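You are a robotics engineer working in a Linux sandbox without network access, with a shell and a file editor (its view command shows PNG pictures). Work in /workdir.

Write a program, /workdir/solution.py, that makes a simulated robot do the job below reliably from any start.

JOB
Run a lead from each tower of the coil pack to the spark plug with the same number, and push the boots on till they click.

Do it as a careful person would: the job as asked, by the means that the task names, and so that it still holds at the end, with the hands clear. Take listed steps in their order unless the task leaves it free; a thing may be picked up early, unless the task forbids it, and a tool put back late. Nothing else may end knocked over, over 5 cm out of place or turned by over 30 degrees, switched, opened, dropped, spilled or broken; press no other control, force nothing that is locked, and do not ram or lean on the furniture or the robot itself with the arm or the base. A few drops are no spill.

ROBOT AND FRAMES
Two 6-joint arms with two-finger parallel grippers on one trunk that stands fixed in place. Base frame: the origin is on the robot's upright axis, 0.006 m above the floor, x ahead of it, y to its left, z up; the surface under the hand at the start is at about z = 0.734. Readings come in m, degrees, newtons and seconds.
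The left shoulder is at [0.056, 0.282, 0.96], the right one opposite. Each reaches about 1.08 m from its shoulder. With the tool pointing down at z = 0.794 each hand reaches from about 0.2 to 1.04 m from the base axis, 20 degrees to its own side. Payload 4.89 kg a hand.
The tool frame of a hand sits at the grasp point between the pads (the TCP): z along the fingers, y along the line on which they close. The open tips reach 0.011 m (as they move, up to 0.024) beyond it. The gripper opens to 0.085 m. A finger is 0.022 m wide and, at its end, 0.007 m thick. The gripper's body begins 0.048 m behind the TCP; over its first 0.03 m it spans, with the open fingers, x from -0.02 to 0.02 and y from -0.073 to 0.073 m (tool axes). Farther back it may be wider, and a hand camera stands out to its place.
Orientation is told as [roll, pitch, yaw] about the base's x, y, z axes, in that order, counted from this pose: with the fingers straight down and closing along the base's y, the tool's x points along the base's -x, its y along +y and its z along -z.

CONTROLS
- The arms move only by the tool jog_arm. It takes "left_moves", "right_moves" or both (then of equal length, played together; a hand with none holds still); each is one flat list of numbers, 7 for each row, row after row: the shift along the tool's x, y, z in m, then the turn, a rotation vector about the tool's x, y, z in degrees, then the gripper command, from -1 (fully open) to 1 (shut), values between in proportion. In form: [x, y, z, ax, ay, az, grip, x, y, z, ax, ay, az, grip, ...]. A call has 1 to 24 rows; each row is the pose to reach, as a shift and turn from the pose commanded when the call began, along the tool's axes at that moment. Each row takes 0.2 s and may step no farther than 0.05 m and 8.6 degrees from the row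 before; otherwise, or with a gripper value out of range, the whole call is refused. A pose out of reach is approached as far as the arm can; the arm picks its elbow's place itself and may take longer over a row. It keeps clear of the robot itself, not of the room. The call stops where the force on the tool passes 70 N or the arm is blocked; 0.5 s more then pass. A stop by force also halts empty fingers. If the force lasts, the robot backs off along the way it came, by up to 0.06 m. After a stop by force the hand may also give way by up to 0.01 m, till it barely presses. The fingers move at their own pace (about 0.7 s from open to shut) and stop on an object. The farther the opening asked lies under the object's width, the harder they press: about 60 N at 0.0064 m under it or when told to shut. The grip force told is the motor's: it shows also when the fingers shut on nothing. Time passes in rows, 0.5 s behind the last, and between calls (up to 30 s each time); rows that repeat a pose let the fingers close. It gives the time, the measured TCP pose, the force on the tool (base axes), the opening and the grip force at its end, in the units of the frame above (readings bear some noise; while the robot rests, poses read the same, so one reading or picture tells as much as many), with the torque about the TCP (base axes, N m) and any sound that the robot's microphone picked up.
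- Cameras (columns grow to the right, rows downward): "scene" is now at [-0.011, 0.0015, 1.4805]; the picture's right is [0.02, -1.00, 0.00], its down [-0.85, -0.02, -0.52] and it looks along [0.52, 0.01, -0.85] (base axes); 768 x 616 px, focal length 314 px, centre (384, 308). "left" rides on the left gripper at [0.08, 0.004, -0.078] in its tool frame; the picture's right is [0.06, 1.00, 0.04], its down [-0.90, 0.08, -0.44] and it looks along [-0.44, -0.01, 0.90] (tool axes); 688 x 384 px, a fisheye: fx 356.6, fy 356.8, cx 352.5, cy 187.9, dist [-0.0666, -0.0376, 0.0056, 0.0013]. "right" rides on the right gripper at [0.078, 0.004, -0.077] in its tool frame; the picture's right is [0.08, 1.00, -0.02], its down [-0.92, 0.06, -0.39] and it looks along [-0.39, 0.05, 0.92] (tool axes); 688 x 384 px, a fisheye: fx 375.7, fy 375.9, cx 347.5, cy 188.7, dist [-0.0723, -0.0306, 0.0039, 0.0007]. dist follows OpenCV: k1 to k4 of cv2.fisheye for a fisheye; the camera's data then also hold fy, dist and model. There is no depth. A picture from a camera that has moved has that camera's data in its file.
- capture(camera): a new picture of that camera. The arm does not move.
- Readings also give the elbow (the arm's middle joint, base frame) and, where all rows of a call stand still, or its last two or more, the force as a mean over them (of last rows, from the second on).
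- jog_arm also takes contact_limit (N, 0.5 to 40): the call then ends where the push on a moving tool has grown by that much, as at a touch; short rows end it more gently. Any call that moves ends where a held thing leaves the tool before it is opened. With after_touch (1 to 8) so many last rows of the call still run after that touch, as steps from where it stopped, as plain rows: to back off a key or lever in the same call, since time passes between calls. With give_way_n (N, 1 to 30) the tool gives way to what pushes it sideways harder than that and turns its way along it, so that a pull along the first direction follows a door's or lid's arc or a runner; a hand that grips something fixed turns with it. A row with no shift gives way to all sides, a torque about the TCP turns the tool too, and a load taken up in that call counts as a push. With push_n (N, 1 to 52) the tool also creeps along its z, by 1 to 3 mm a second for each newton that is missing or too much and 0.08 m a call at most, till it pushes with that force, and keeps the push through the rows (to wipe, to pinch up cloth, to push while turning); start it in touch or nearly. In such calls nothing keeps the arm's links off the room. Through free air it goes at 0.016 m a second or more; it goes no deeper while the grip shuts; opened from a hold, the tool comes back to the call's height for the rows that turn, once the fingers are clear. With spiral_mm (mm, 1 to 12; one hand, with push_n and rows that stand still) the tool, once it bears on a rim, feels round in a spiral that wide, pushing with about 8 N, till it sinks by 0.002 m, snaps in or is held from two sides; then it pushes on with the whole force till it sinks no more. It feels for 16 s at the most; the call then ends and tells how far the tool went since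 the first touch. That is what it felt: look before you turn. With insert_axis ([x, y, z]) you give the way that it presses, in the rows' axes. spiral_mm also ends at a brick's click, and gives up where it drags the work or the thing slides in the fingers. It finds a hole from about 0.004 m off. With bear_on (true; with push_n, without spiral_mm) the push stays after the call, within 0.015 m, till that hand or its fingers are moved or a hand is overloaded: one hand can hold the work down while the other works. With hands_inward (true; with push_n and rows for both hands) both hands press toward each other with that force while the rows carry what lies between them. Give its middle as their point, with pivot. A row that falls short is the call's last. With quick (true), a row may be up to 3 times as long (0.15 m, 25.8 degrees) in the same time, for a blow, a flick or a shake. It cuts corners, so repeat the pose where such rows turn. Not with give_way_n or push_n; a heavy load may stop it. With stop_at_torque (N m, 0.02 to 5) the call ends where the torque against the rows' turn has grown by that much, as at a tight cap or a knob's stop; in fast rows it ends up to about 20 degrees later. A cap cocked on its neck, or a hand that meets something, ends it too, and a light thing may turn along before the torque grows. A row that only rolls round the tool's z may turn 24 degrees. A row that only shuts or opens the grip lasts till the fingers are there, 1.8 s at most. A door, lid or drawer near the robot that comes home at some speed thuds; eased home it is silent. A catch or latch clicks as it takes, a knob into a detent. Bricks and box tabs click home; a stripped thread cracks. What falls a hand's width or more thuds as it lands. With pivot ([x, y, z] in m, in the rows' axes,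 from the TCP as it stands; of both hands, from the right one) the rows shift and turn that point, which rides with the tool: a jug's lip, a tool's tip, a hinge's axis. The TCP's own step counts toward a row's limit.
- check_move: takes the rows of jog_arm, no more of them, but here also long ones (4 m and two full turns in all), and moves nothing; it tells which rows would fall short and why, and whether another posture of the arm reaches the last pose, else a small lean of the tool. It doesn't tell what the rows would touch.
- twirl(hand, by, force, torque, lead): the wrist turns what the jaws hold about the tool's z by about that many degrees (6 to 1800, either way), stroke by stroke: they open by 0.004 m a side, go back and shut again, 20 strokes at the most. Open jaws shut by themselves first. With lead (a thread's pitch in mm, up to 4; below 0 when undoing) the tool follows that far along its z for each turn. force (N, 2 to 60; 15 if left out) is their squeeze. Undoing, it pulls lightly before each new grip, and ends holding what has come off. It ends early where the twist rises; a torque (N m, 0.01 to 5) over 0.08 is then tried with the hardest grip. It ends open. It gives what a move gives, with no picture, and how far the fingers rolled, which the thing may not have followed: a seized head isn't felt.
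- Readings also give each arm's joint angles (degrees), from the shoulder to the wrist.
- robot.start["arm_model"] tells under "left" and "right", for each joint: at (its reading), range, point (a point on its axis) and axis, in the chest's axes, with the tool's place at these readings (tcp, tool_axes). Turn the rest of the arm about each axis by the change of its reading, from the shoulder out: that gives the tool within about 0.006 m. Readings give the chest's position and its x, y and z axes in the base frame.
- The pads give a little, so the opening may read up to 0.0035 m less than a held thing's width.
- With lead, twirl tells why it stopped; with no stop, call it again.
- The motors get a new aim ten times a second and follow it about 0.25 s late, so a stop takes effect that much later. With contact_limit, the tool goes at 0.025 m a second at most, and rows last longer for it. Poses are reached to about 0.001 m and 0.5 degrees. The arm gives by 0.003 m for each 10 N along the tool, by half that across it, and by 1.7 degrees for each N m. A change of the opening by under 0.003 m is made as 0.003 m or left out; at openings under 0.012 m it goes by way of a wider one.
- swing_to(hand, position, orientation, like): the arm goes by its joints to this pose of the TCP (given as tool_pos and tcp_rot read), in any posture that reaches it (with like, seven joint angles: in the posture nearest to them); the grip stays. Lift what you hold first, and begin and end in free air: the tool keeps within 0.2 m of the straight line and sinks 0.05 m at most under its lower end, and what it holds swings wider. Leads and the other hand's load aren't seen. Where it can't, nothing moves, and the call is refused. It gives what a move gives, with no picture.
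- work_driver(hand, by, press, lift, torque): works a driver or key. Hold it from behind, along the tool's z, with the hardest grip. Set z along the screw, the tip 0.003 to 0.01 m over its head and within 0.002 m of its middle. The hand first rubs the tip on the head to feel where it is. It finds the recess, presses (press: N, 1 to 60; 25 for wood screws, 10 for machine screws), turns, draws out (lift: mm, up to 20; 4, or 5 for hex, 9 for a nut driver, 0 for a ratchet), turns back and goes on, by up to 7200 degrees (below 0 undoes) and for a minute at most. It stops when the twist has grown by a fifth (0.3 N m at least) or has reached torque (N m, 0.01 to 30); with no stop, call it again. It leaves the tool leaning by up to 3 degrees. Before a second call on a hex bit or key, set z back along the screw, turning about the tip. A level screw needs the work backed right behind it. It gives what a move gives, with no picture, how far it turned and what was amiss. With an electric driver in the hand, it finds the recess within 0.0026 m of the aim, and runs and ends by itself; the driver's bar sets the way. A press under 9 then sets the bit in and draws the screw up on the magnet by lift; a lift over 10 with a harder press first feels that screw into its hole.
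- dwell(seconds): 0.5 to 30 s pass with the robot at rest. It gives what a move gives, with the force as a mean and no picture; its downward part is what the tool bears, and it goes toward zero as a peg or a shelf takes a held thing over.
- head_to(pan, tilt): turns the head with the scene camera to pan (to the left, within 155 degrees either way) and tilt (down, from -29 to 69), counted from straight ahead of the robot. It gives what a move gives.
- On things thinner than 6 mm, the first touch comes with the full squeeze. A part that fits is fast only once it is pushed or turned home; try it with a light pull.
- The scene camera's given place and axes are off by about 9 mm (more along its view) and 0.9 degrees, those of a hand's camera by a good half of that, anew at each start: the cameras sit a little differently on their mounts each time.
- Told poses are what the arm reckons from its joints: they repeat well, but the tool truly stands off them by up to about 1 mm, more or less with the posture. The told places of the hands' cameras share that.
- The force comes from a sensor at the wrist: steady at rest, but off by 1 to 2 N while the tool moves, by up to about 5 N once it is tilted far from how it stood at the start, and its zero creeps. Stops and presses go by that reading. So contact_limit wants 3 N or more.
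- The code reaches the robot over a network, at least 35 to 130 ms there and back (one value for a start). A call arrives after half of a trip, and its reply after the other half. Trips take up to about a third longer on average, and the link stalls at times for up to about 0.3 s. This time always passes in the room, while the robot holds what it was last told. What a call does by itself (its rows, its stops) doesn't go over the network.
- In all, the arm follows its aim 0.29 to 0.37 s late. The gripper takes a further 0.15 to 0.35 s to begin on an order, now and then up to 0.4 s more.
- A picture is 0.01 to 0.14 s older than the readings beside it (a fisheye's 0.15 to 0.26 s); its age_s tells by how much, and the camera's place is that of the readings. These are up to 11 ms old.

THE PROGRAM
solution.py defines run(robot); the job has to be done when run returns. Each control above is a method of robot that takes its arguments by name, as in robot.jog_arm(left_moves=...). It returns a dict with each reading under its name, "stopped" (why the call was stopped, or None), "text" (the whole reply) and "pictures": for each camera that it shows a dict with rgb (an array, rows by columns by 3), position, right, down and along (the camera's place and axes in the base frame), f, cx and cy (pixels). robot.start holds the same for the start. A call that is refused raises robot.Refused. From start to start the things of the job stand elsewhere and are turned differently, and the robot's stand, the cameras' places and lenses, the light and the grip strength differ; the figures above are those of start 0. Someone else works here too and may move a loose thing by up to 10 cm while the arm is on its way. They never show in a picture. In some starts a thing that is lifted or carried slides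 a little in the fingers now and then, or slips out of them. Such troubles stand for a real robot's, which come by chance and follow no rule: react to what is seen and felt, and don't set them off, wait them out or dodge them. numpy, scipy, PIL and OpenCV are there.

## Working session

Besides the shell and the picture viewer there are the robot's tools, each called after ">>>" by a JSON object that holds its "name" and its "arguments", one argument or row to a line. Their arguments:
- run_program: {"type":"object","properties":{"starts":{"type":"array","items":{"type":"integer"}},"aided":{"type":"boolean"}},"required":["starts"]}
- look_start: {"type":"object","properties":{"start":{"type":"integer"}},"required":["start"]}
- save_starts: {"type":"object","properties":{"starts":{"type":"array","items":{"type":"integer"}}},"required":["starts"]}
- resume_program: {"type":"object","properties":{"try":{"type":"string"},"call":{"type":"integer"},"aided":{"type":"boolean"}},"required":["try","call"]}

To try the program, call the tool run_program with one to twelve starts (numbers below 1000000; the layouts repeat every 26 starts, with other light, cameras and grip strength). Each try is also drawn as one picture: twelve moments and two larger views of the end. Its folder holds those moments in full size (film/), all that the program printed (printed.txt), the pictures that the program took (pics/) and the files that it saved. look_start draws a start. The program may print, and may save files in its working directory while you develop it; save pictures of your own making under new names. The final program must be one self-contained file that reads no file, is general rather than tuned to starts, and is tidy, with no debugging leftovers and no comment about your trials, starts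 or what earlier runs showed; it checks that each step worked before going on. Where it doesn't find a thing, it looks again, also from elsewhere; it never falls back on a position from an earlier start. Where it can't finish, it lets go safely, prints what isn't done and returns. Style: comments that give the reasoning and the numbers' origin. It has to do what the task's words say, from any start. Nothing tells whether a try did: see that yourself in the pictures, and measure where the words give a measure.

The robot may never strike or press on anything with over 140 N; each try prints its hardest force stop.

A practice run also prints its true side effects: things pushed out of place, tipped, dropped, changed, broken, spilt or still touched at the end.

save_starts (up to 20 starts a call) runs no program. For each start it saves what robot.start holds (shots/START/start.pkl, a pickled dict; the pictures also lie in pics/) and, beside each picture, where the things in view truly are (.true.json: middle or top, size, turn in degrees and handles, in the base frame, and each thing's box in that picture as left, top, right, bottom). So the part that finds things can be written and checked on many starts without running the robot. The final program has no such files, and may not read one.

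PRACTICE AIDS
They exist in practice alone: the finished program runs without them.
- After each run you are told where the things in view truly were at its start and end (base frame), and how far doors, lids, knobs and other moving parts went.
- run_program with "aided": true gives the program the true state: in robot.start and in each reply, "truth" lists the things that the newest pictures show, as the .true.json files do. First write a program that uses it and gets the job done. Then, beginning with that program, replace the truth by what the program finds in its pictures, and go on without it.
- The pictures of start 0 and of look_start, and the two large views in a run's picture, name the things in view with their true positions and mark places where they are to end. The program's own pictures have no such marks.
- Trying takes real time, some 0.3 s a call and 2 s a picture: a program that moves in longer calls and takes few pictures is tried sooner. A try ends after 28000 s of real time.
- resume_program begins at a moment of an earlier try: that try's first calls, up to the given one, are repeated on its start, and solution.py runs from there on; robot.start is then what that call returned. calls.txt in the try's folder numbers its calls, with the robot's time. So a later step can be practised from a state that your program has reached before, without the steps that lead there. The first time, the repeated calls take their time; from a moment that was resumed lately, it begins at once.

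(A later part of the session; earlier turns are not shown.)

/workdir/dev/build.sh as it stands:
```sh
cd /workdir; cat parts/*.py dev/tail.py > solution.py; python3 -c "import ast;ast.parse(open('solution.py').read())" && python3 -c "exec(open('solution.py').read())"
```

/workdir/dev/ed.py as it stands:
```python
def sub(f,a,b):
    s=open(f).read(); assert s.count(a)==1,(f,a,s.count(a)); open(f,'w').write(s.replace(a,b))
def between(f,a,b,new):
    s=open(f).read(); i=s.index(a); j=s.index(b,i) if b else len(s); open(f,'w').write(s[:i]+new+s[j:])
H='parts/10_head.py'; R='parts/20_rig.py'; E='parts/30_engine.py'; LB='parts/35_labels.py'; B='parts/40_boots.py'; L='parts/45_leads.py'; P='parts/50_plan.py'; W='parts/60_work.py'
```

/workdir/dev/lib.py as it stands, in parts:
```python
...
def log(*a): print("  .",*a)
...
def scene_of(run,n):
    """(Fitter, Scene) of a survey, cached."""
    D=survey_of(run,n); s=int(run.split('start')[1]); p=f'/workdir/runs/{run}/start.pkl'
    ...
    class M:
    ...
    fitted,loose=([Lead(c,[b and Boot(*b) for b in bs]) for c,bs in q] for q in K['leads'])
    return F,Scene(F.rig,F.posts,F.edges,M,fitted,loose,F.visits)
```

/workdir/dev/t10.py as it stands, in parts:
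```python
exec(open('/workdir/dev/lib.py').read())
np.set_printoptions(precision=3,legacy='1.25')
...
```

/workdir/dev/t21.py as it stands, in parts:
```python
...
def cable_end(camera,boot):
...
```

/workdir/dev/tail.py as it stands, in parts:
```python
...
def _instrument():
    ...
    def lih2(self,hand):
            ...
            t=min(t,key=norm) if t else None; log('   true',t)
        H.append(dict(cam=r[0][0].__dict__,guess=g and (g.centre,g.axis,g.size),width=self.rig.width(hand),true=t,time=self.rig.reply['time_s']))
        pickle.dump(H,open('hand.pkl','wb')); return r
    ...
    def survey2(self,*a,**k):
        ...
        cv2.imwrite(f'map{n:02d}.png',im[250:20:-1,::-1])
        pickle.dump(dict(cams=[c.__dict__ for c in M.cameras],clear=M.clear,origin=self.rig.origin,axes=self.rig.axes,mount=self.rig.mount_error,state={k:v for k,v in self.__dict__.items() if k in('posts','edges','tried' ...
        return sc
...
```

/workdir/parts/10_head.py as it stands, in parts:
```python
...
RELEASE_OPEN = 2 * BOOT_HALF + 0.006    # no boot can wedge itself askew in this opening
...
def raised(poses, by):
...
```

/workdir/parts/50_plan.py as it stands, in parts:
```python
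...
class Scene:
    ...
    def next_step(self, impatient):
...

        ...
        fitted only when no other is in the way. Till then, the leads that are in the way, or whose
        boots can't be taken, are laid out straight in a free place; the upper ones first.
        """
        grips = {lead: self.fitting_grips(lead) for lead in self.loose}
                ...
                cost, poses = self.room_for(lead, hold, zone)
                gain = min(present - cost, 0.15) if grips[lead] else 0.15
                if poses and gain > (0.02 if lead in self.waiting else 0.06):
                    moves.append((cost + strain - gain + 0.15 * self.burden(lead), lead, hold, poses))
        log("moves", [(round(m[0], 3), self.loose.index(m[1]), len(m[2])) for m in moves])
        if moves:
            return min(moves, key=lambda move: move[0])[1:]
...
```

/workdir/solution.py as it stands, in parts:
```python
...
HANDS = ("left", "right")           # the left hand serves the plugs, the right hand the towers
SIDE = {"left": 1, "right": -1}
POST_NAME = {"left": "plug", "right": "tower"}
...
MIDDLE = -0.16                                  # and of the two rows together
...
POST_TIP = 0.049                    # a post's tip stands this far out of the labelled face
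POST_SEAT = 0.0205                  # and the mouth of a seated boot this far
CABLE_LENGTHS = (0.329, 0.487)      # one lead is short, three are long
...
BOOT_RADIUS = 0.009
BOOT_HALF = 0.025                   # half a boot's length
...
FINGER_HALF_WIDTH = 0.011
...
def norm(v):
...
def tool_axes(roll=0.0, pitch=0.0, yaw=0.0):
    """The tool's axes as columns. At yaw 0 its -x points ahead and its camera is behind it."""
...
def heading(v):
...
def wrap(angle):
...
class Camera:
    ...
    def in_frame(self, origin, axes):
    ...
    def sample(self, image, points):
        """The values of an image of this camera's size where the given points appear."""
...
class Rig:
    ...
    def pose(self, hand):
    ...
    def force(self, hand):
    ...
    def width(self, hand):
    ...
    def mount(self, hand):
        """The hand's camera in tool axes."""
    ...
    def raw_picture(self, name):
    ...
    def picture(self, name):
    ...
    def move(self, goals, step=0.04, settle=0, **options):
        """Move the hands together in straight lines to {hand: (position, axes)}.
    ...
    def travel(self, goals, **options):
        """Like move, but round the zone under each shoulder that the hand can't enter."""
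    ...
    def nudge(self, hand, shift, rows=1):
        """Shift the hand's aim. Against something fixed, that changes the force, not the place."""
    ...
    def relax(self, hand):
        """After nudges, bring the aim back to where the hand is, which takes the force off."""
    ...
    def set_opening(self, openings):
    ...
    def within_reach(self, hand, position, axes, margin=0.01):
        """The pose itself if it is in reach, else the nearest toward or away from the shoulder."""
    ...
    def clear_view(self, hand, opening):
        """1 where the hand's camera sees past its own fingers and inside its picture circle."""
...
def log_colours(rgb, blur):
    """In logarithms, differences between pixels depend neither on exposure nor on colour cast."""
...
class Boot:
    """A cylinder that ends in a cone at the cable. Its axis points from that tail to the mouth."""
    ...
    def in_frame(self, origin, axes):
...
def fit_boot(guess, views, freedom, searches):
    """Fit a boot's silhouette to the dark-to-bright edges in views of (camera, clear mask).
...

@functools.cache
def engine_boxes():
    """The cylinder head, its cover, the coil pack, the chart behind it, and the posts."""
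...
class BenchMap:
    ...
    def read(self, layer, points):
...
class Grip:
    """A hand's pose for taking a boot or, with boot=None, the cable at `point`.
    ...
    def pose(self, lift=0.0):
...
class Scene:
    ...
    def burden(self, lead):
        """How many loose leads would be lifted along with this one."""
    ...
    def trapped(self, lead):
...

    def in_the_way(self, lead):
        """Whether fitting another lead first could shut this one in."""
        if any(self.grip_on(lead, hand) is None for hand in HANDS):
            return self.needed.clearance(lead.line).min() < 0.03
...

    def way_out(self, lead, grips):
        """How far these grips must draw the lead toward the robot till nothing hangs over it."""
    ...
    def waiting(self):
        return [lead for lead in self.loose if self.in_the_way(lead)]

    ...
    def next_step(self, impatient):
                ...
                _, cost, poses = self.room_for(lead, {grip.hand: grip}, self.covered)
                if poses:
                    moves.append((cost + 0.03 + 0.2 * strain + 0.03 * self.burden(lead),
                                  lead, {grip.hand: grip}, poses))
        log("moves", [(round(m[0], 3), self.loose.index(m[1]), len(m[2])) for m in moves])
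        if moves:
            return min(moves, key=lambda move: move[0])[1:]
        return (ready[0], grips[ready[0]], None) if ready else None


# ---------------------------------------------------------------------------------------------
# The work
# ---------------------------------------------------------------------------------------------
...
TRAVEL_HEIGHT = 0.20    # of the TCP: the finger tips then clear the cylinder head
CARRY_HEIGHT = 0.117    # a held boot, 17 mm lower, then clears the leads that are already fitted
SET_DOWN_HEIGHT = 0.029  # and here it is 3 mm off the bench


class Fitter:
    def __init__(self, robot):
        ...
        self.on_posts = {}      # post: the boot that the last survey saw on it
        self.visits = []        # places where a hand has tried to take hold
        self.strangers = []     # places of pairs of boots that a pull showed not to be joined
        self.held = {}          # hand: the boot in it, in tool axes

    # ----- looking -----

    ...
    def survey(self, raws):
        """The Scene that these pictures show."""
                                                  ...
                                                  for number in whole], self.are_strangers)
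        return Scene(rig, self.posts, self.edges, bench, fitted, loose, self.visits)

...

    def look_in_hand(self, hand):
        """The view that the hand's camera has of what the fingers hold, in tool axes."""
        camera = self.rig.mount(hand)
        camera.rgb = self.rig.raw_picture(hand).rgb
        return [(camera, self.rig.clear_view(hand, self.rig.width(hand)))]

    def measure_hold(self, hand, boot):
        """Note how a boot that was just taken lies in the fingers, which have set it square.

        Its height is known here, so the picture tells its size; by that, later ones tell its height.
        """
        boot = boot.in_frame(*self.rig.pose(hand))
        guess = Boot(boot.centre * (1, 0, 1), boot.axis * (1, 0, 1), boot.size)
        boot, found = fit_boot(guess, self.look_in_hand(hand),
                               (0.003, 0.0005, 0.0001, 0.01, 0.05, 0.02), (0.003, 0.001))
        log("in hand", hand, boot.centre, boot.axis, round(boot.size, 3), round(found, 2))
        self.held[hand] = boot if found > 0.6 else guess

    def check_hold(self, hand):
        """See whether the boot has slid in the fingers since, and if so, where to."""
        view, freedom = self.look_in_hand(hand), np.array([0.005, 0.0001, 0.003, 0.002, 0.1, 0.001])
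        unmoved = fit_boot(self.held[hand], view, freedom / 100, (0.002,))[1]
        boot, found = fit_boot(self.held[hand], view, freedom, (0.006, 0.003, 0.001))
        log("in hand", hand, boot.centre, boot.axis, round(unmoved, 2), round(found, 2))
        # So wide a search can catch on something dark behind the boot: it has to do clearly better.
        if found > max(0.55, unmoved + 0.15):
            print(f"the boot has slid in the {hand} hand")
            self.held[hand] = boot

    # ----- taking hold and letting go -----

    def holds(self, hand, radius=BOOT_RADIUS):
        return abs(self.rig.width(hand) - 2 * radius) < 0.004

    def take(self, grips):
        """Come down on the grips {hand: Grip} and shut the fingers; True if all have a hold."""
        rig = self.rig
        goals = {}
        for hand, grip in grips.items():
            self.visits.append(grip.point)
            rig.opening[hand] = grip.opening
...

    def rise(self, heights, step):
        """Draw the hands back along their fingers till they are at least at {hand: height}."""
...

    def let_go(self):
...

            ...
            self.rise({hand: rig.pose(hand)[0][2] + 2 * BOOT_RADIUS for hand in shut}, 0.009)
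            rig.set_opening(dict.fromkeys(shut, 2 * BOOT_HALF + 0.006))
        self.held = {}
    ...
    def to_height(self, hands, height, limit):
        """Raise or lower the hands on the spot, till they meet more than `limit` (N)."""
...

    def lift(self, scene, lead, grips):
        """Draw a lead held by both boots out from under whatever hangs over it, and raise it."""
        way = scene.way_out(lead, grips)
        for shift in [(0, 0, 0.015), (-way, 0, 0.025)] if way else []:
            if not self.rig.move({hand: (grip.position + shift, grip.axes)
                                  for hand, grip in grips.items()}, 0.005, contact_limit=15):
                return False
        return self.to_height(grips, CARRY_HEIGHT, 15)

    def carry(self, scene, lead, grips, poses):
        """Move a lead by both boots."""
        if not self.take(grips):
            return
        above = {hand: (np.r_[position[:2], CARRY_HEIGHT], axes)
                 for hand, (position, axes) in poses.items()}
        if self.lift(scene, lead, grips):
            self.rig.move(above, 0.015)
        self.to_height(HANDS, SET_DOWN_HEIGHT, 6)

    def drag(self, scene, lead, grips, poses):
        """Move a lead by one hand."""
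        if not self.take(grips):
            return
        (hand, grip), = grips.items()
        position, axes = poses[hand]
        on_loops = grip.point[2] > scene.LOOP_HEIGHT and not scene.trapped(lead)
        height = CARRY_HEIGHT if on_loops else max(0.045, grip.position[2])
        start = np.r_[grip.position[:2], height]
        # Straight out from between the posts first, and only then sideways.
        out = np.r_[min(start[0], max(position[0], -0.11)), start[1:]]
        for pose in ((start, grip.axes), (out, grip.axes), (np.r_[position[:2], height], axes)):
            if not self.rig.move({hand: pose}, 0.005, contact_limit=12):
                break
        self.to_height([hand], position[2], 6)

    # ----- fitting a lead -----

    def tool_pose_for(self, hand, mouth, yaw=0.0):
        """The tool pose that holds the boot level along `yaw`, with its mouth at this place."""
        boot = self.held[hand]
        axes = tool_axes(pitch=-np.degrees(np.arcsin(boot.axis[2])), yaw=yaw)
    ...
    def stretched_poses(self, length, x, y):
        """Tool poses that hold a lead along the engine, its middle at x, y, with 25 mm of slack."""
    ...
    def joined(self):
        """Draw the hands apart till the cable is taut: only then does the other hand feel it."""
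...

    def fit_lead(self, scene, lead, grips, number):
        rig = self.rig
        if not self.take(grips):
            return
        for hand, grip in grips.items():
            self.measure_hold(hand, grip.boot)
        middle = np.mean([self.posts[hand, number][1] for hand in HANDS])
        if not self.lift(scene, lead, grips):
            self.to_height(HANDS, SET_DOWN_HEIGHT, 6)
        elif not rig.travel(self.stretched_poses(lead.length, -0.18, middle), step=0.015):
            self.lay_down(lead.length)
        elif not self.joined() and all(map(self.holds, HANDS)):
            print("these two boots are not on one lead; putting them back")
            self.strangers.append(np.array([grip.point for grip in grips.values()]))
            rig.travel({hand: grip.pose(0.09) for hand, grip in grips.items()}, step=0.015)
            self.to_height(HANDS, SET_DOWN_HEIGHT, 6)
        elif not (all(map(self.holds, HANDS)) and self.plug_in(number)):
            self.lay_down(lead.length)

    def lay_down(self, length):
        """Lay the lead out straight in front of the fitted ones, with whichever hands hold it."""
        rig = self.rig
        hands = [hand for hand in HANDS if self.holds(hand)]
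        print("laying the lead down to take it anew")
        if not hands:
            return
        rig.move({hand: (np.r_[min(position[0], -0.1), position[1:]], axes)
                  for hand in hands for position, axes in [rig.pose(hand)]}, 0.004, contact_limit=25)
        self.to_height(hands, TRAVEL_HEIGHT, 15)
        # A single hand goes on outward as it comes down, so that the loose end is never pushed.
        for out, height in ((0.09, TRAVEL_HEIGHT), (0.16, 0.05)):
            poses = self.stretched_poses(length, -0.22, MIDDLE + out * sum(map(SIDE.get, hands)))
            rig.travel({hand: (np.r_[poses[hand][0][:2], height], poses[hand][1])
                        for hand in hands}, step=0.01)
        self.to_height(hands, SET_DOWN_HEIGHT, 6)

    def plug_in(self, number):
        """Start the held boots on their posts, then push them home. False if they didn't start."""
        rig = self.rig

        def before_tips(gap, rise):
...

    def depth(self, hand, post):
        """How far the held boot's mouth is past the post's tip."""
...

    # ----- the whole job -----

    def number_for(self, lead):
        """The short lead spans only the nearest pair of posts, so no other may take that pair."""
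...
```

View /workdir/view/a.jpg

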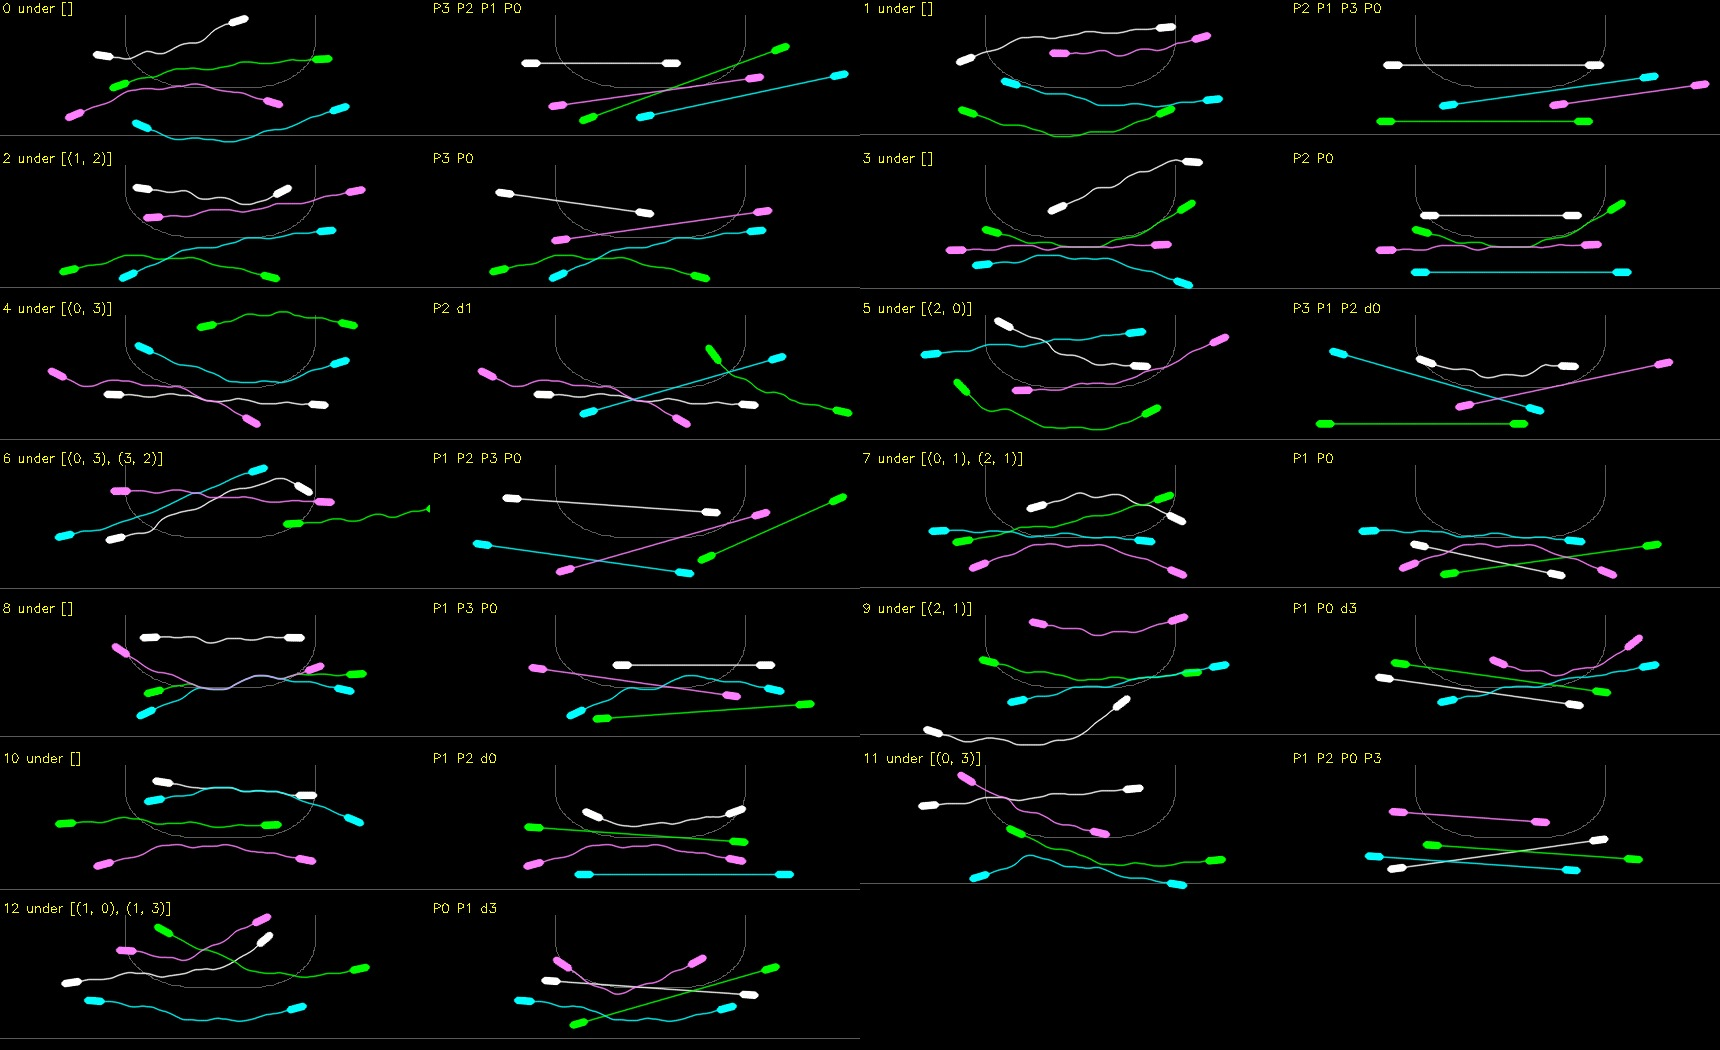

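View /workdir/view/b.jpg

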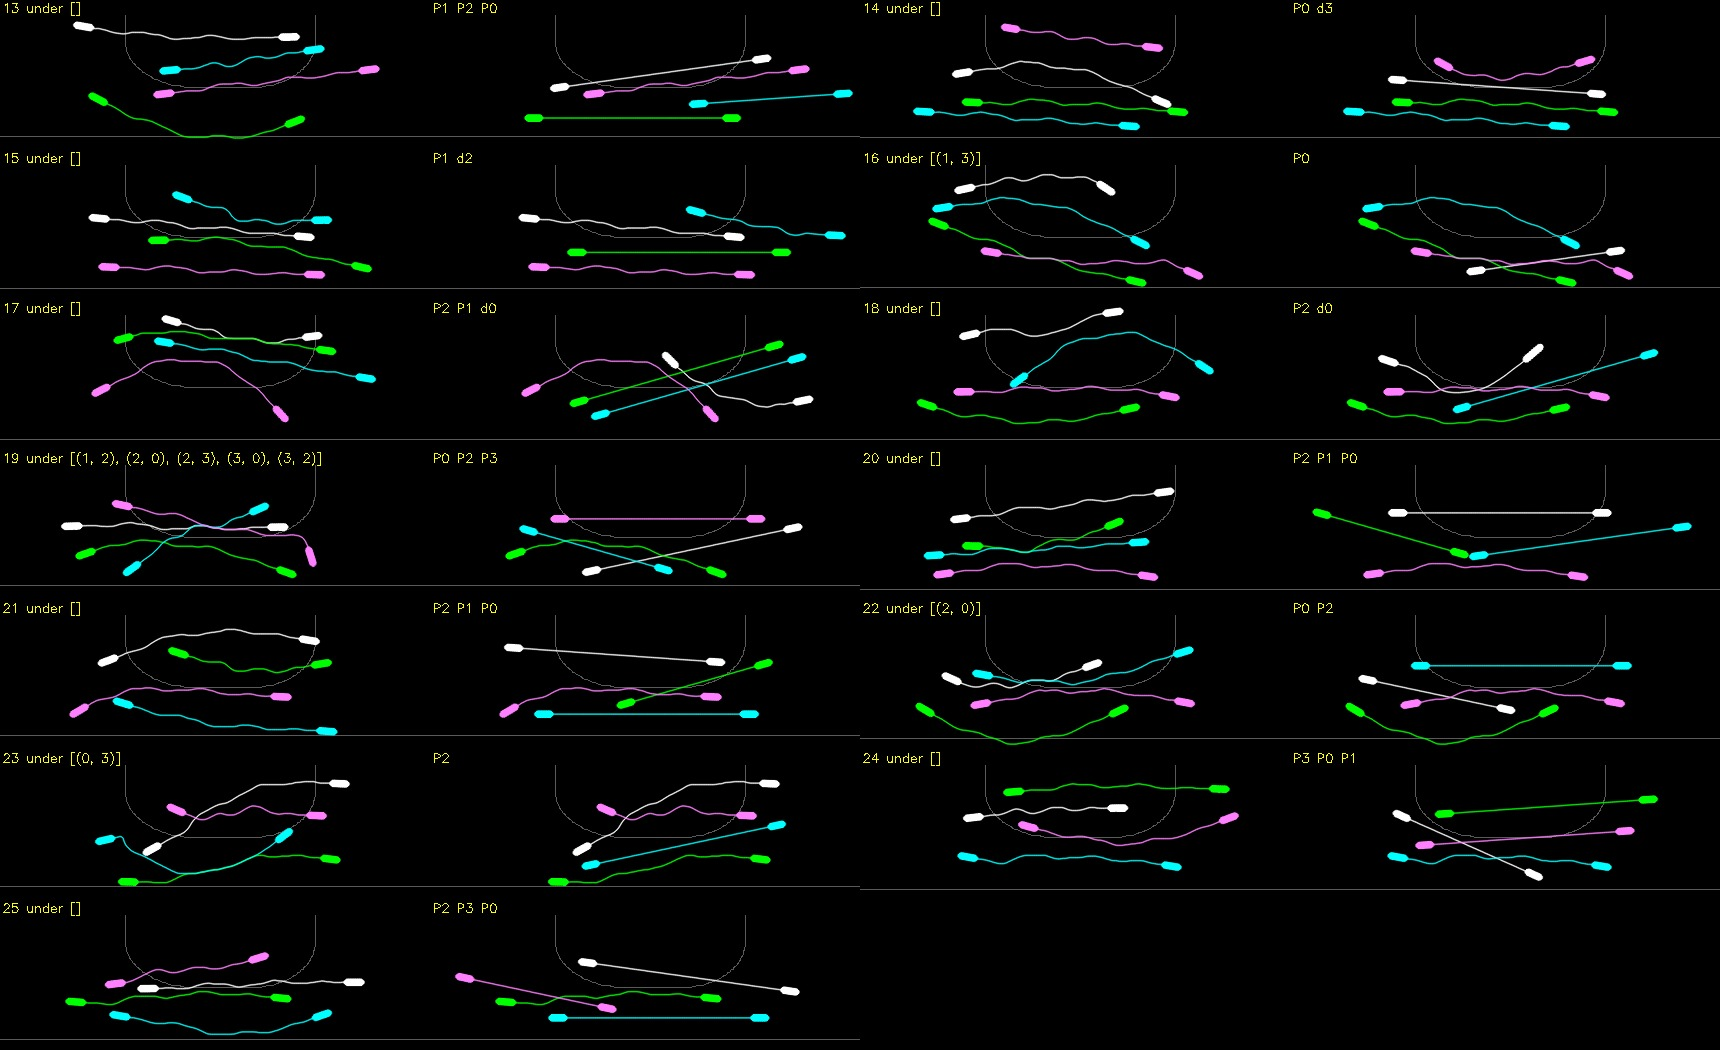

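```bash
cd /workdir && cat > /tmp/e.py <<'EOF'
exec(open('dev/ed.py').read())
sub(P,'''    def in_the_way(self, lead):
        """Whether fitting another lead first could shut this one in."""
''','''    def on_the_edge(self, lead):
        return lead.line[:, 0].min() < self.edges[0] + 0.005

    def in_the_way(self, lead):
        """Whether fitting another lead first could shut this one in."""
''')
sub(P,'''if self.in_the_way(lead)]''','''if self.in_the_way(lead) or self.on_the_edge(lead)]''')
sub(P,'''                gain = min(present - cost, 0.15) if grips[lead] else 0.15
                if poses and gain > (0.02 if lead in self.waiting else 0.06):
                    moves.append((cost + strain - gain + 0.15 * self.burden(lead), lead, hold, poses))
''','''                gain = min(present - cost, 0.15) if grips[lead] else 0.15
                rank = cost + strain - gain + 0.15 * self.burden(lead) - 0.2 * self.on_the_edge(lead)
                if poses and gain > (0.02 if lead in self.waiting else 0.06):
                    moves.append((rank, lead, hold, poses))
''')
sub(P,'''boots can't be taken, are laid out straight in a free place; the upper ones first.
''','''boots can't be taken, are laid out straight in a free place: first any that might slide off
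        the bench, and the upper ones before those under them.
''')

sub(B,'''@functools.cache
def engine_boxes''','''def cable_end(camera, boot):
    """How far behind a boot's tail its cable is seen to begin: the sharpest rise in redness."""
    marks = np.arange(-0.015, 0.015, 0.0002)
    strip = boot.tail - marks[:, None, None] * boot.axis + np.outer((-0.001, 0, 0.001), Y)
    redness = camera.sample(log_colours(camera.rgb, 1.5), strip).mean(1) @ (1, -0.5, -0.5)
    return marks[4 + np.argmax(redness[8:] - redness[:-8])]


@functools.cache
def engine_boxes''')

sub(W,'''SET_DOWN_HEIGHT = 0.029  # and here it is 3 mm off the bench
''','''SET_DOWN = 0.088        # this much lower, it is 3 mm off the bench
''')
sub(W,'''        self.visits = []        # places where a hand has tried to take hold
''','''        self.misses = []        # places where a hand has taken hold in vain
''')
sub(W,'''        self.held = {}          # hand: the boot in it, in tool axes
''','''        self.held = {}          # hand: the boot in it, in tool axes
        self.cable_ends = {}    # hand: where that boot's cable was seen to begin when it was taken
''')
sub(W,'fitted, loose, self.visits)','fitted, loose, self.misses)')
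between(W,'    def look_in_hand(self','    def rise(self','''    def look_in_hand(self, hand):
        """A picture of what the fingers hold, with the camera's pose in tool axes."""
        camera = self.rig.mount(hand)
        camera.rgb = self.rig.raw_picture(hand).rgb
        return camera

    def measure_hold(self, hand, boot):
        """Note how a boot that was just taken lies in the fingers, which have set it square.

        It still lies on the bench, so its height is known; one picture couldn't tell that.
        """
        rig, camera = self.rig, self.look_in_hand(hand)
        boot = boot.in_frame(*rig.pose(hand))
        guess = Boot(boot.centre * (1, 0, 1), boot.axis * (1, 0, 1), boot.size)
        boot, found = fit_boot(guess, [(camera, rig.clear_view(hand, rig.width(hand)))],
                               (0.003, 0.0005, 0.0001, 0.01, 0.05, 0.02), (0.003, 0.001))
        log("in hand", hand, boot.centre, boot.axis, round(boot.size, 3), round(found, 2))
        self.held[hand] = boot if found > 0.6 else guess
        self.cable_ends[hand] = cable_end(camera, self.held[hand])

    def has_slid(self, hand):
        """Whether the boot has moved in the fingers since. Its black mouth hardly shows against
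        the engine, but its orange cable does, to within a millimetre."""
        shift = cable_end(self.look_in_hand(hand), self.held[hand]) - self.cable_ends[hand]
        log("shift", hand, round(shift * 1e3, 1))
        return abs(shift) > 0.0017

    # ----- taking hold and letting go -----

    def holds(self, hand):
        return abs(self.rig.width(hand) - 2 * BOOT_RADIUS) < 0.004

    def come_down(self, near, poses):
        """Lower the hands till they touch. A stop comes 0.3 s late, so from `near` on they creep."""
        if self.rig.move(near, 0.005, contact_limit=7):
            self.rig.move(poses, 0.002, contact_limit=6)

    def take(self, grips):
        """Come down on the grips {hand: Grip} and shut the fingers; True if all have a hold."""
        rig = self.rig
        goals = {}
        for hand, grip in grips.items():
            rig.opening[hand] = grip.opening
            goals[hand] = rig.within_reach(hand, *grip.pose(TRAVEL_HEIGHT - grip.position[2]), 0.003)
        for hand in set(HANDS) - set(grips):
            aside = SIDE[hand] * max(SIDE[hand] * grip.point[1] + 0.45, 0.3 + MIDDLE * SIDE[hand])
            goals[hand] = rig.within_reach(hand, np.array([-0.16, aside, 0.26]), tool_axes())
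        if not (rig.travel(goals)
                and rig.move({hand: grip.pose(0.065) for hand, grip in grips.items()}, 0.03, 2)):
            return False
        for hand, grip in grips.items():
            if grip.boot and grip.boot not in self.on_posts.values():
                # Someone may have moved the lead since the survey.
                view = (rig.picture(hand), rig.clear_view(hand, grip.opening))
                boot, found = fit_boot(grip.boot, [view], (0.003, 0.003, 0.0002, 0.1, 0.01, 0.003),
                                       (0.005, 0.002))
                log("hover", hand, boot.centre - grip.boot.centre, round(found, 2))
                if found < 0.55:
                    return False
                yaw = grip.yaw + wrap(heading(boot.axis) - heading(grip.boot.axis))
                grips[hand] = Grip(hand, boot.centre, yaw, grip.tilt, boot)
        self.come_down(*({hand: grip.pose(lift) for hand, grip in grips.items()} for lift in (0.02, 0)))
        if any(norm(rig.pose(hand)[0] - grip.position) > 0.003 for hand, grip in grips.items()):
            return False
        rig.set_opening(dict.fromkeys(grips, 0.0))
        log("widths", [rig.width(h) for h in grips], [rig.force(h) for h in grips])
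        return all(self.holds(hand) if grip.boot else rig.width(hand) > 0.003
                   for hand, grip in grips.items())

''')
sub(W,'dict.fromkeys(shut, 2 * BOOT_HALF + 0.006)','dict.fromkeys(shut, RELEASE_OPEN)')
between(W,'    def lift(self','    # ----- fitting a lead','''    def lift(self, scene, lead, grips):
        """Draw a lead held by both hands out from under whatever hangs over it, and raise it."""
        ways = {hand: scene.way_out(lead, grip) for hand, grip in grips.items()}
        for share, height in [(0, 0.015), (1, 0.025)] if any(ways.values()) else []:
            if not self.rig.move({hand: (grip.position + (-share * ways[hand], 0, height), grip.axes)
                                  for hand, grip in grips.items()}, 0.005, contact_limit=15):
                return False
        return self.to_height(grips, CARRY_HEIGHT, 15)

    def set_down(self, hands):
        """Lower what the hands hold onto the bench, wherever they are."""
        poses = {hand: (np.r_[position[:2], CARRY_HEIGHT - SET_DOWN], axes)
                 for hand, (position, axes) in zip(hands, map(self.rig.pose, hands))}
        self.come_down(raised(poses, 0.02), poses)

    def carry(self, scene, lead, grips, poses):
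        """Move a lead by both hands; True if it got there."""
        if not self.take(grips):
            return False
        moved = self.lift(scene, lead, grips) \\
            and self.rig.move(raised(poses, SET_DOWN), 0.01, contact_limit=15)
        self.set_down(HANDS)
        return moved

    def drag(self, scene, lead, grips, poses):
        """Move a lead by one hand; True if it got there."""
        if not self.take(grips):
            return False
        (hand, grip), = grips.items()
        position, axes = poses[hand]
        on_loops = grip.point[2] > scene.LOOP_HEIGHT and not scene.trapped(lead)
        height = CARRY_HEIGHT if on_loops else max(0.049, grip.position[2])
        # Straight out from between the posts first, and only then sideways.
        start = grip.pose(height - grip.position[2])[0]
        out = np.r_[min(start[0], max(position[0], -0.11)), start[1:]]
        moved = all(self.rig.move({hand: pose}, 0.005, contact_limit=12) for pose in (
            (start, grip.axes), (out, grip.axes), (np.r_[position[:2], height], axes)))
        self.set_down([hand])
        return moved and self.rig.width(hand) > 0.003

''')
between(W,'    def fit_lead(self','    def depth(self','''    def fit_lead(self, scene, lead, grips, number):
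        """Take a lead by both boots and plug it in; False if it had to be put down again."""
        rig = self.rig
        if not self.take(grips):
            return False
        for hand, grip in grips.items():
            self.measure_hold(hand, grip.boot)
        if not self.lift(scene, lead, grips):
            self.set_down(HANDS)
            return False
        lifted = {hand: rig.pose(hand) for hand in HANDS}
        middle = np.mean([self.posts[hand, number][1] for hand in HANDS])
        if rig.travel(self.stretched_poses(lead.length, -0.18, middle), step=0.015) \\
                and all(map(self.holds, HANDS)):
            if self.joined():
                if self.plug_in(number):
                    return True
            elif all(map(self.holds, HANDS)):
                print("these two boots are not on one lead")
                self.strangers.append(np.array([position - (CARRY_HEIGHT - BOOT_RADIUS) * Z
                                                for position, _ in lifted.values()]))
        print("putting the lead down to take it anew")
        hands = list(filter(self.holds, HANDS))
        if len(hands) == 2:
            self.to_height(HANDS, CARRY_HEIGHT, 15)
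            rig.travel(lifted, step=0.015)
            self.set_down(HANDS)
        elif hands:
            self.lay_out(*hands, lead.length)
        return False

    def lay_out(self, hand, length):
        """Lay a lead that hangs from one hand straight in front of the fitted ones."""
        self.to_height(HANDS, TRAVEL_HEIGHT, 15)
        # The hand goes on outward as it comes down, so that the loose end is never pushed.
        for out, height in ((0.09, TRAVEL_HEIGHT), (0.16, 0.05)):
            position, axes = self.stretched_poses(length, -0.21, MIDDLE + out * SIDE[hand])[hand]
            self.rig.travel({hand: (np.r_[position[:2], height], axes)}, step=0.01)
        self.set_down([hand])

    def plug_in(self, number):
        """Start both held boots on their posts, then push them home.

        If that fails, the boots still held are drawn off again, and the answer is False.
        """
        rig = self.rig

        def before_tips(gap):
            return {hand: self.tool_pose_for(hand, self.posts[hand, number] - (POST_TIP + gap) * X)
                    for hand in HANDS}

        # The hands turn toward the engine at a distance from it, and come down just before the tips.
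        if not (rig.travel({hand: rig.within_reach(hand, *pose) for hand, pose
                            in raised(before_tips(0.06), 0.04).items()}, step=0.015)
                and rig.move(raised(before_tips(0.01), 0.04), 0.015)
                and rig.move(before_tips(0.01), 0.005, contact_limit=12)
                and rig.move(before_tips(0.005), 0.005, 2)):
            return False
        if not all(map(self.holds, HANDS)) or any(map(self.has_slid, HANDS)):
            print("a boot has slid in the fingers")
            return False
        idle = {hand: rig.force(hand) for hand in HANDS}
        self.tried |= {(hand, number) for hand in HANDS}
        self.fast -= {(hand, number) for hand in HANDS}
        if all(self.start_boot(hand, number, idle[hand]) for hand in HANDS) and all(
                self.seat(hand, number, idle[hand]) or self.is_threaded(hand) for hand in HANDS):
            return True
        # Only a boot that has clicked withstands this, and then it is safe to leave.
        return not all([self.draw_off(hand, number, idle[hand]) for hand in filter(self.holds, HANDS)])

''')
between(W,'    def depth(self','    # ----- the whole job','''    def depth(self, hand, number):
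        """How far the held boot's mouth is past the post's tip."""
        position, axes = self.rig.pose(hand)
        return (position + axes @ self.held[hand].mouth - self.posts[hand, number])[0] + POST_TIP

    def advance(self, hand, by, idle):
        """Push on, giving way to side forces (0.2 to 0.3 mm for each N), which only add friction."""
        load = self.rig.force(hand) - idle
        self.rig.nudge(hand, np.r_[by, np.clip(load[1:] * (0.00015, 0.00025), -0.002, 0.002)])
        return -(self.rig.force(hand) - idle)[0]

    def start_boot(self, hand, number, idle):
        """Slip the boot 12 mm over the post. Its height is least sure, so that is varied if it jams."""
        rig, before_tip = self.rig, self.posts[hand, number] - (POST_TIP + 0.004) * X
        for rise in (0.0, 0.003, -0.003, 0.006, -0.006):
            if rise:
                rig.nudge(hand, -(self.depth(hand, number) + 0.011) * X, rows=3)
                rig.move({hand: self.tool_pose_for(hand, before_tip + rise * Z)}, 0.004)
            push = 0.0
            while push < 14 and self.holds(hand) and not rig.reply["stopped"]:
                push = self.advance(hand, 0.004, idle)
                log("start", hand, round(self.depth(hand, number) * 1e3, 1), rig.force(hand) - idle, ((rig.pose(hand)[0] + rig.pose(hand)[1] @ self.held[hand].mouth - before_tip)[1:] * 1e3).round(1))
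                if self.depth(hand, number) > 0.011:
                    return self.holds(hand)
            if not self.holds(hand):
                break
        return False

    def seat(self, hand, number, idle):
        """Push a started boot till it clicks; True if it then stands a light pull."""
        rig = self.rig
        clicks, push = rig.clicks, 0.0
        for _ in range(40):
            # The click comes up to 2 mm short of the seat, so one more step follows it. Far past
            # the seat it is the fingers that slide. The arm gives 0.15 mm for each N, so steps
            # are cut to stay under the 70 N at which the robot would stop by itself.
            last = rig.clicks > clicks
            push = self.advance(hand, min(0.0025, (64 - push) * 0.00015), idle)
            log("seat", hand, round(self.depth(hand, number) * 1e3, 1), rig.force(hand) - idle)
            if last or push > 60 or rig.reply["stopped"] \\
                    or self.depth(hand, number) > POST_TIP - POST_SEAT + 0.006:
                break
        rig.relax(hand)
        log("seated", hand, rig.clicks - clicks, round(push), round(self.depth(hand, number) * 1e3, 1), rig.force(hand) - idle)
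        # No push fit takes over 49 N, so after a harder push the click can only have been missed.
        if rig.clicks == clicks and push < 55:
            return False
        depth = self.depth(hand, number)
        for _ in range(8):
            pull = -self.advance(hand, -0.001, idle)
            if self.depth(hand, number) < depth - 0.003:
                break
            if pull > 3:
                self.fast.add((hand, number))
                print(f"{POST_NAME[hand]} {number}: {'' if rig.clicks > clicks else 'no '}click heard; "
                      f"the boot stands a pull of {pull:.0f} N")
                break
        rig.relax(hand)
        return (hand, number) in self.fast

    def is_threaded(self, hand):
        """Whether a boot that didn't click is on its post at all, which then holds it both ways."""
        for way in (Z, -Z):
            before = self.rig.force(hand)
            self.rig.nudge(hand, 0.005 * way, rows=2)
            resistance = (before - self.rig.force(hand)) @ way
            self.rig.nudge(hand, -0.005 * way, rows=2)
            log("threaded", hand, resistance)
            if resistance < 3:
                return False
        return True

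    def draw_off(self, hand, number, idle):
        """Pull the held boot straight back till it is clear of the post; False if it won't come."""
        for _ in range(40):
            if self.depth(hand, number) < -0.015:
                self.fast.discard((hand, number))
                return True
            if self.advance(hand, -0.003, idle) < -55:
                break
        self.rig.relax(hand)
        return False

    def push_home(self, hand, number):
        """Seat a boot that is on only part of the way. From behind, it can't slide in the fingers."""
        boot = self.on_posts[hand, number]
        if self.take({hand: Grip(hand, boot.tail - (FINGER_HALF_WIDTH + 0.002) * X, 0.0)}):
            self.held[hand] = boot.in_frame(*self.rig.pose(hand))
            self.seat(hand, number, self.rig.force(hand))

    def pull_off(self, hand, number):
        """Take a lead that hangs by one boot off its post, to fit it again from the start."""
        boot = self.on_posts[hand, number]
        if self.take({hand: Grip(hand, boot.centre, 0.0, boot=boot)}):
            self.held[hand] = boot.in_frame(*self.rig.pose(hand))
            if self.draw_off(hand, number, self.rig.force(hand)) and self.holds(hand):
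                self.lay_out(hand, CABLE_LENGTHS[1])

''')
sub(W,'''        if poses:
            (self.carry if len(grips) == 2 else self.drag)(scene, lead, grips, poses)
        elif lead and self.number_for(lead):
            self.fit_lead(scene, lead, grips, self.number_for(lead))
        else:
            return False
        return True
''','''        if poses:
            done = (self.carry if len(grips) == 2 else self.drag)(scene, lead, grips, poses)
        elif lead and self.number_for(lead):
            done = self.fit_lead(scene, lead, grips, self.number_for(lead))
        else:
            return False
        if not done:
            log("MISS")
            self.misses += [grip.point for grip in grips.values()]
        return True
''')
sub('dev/tail.py',"cam=r[0][0].__dict__","cam=r.__dict__")
sub('dev/tail.py',"'visits'","'misses'")
sub('dev/lib.py',"F.visits","F.misses")
EOF
python /tmp/e.py && sh dev/build.sh && python -m pyflakes solution.py 2>&1 | head; python -c "import ast;ast.parse(open('solution.py').read())"; grep -n "SET_DOWN_HEIGHT\|visits\|lay_down" parts/*.py
```

```text
python3.13: No module named pyflakes
```

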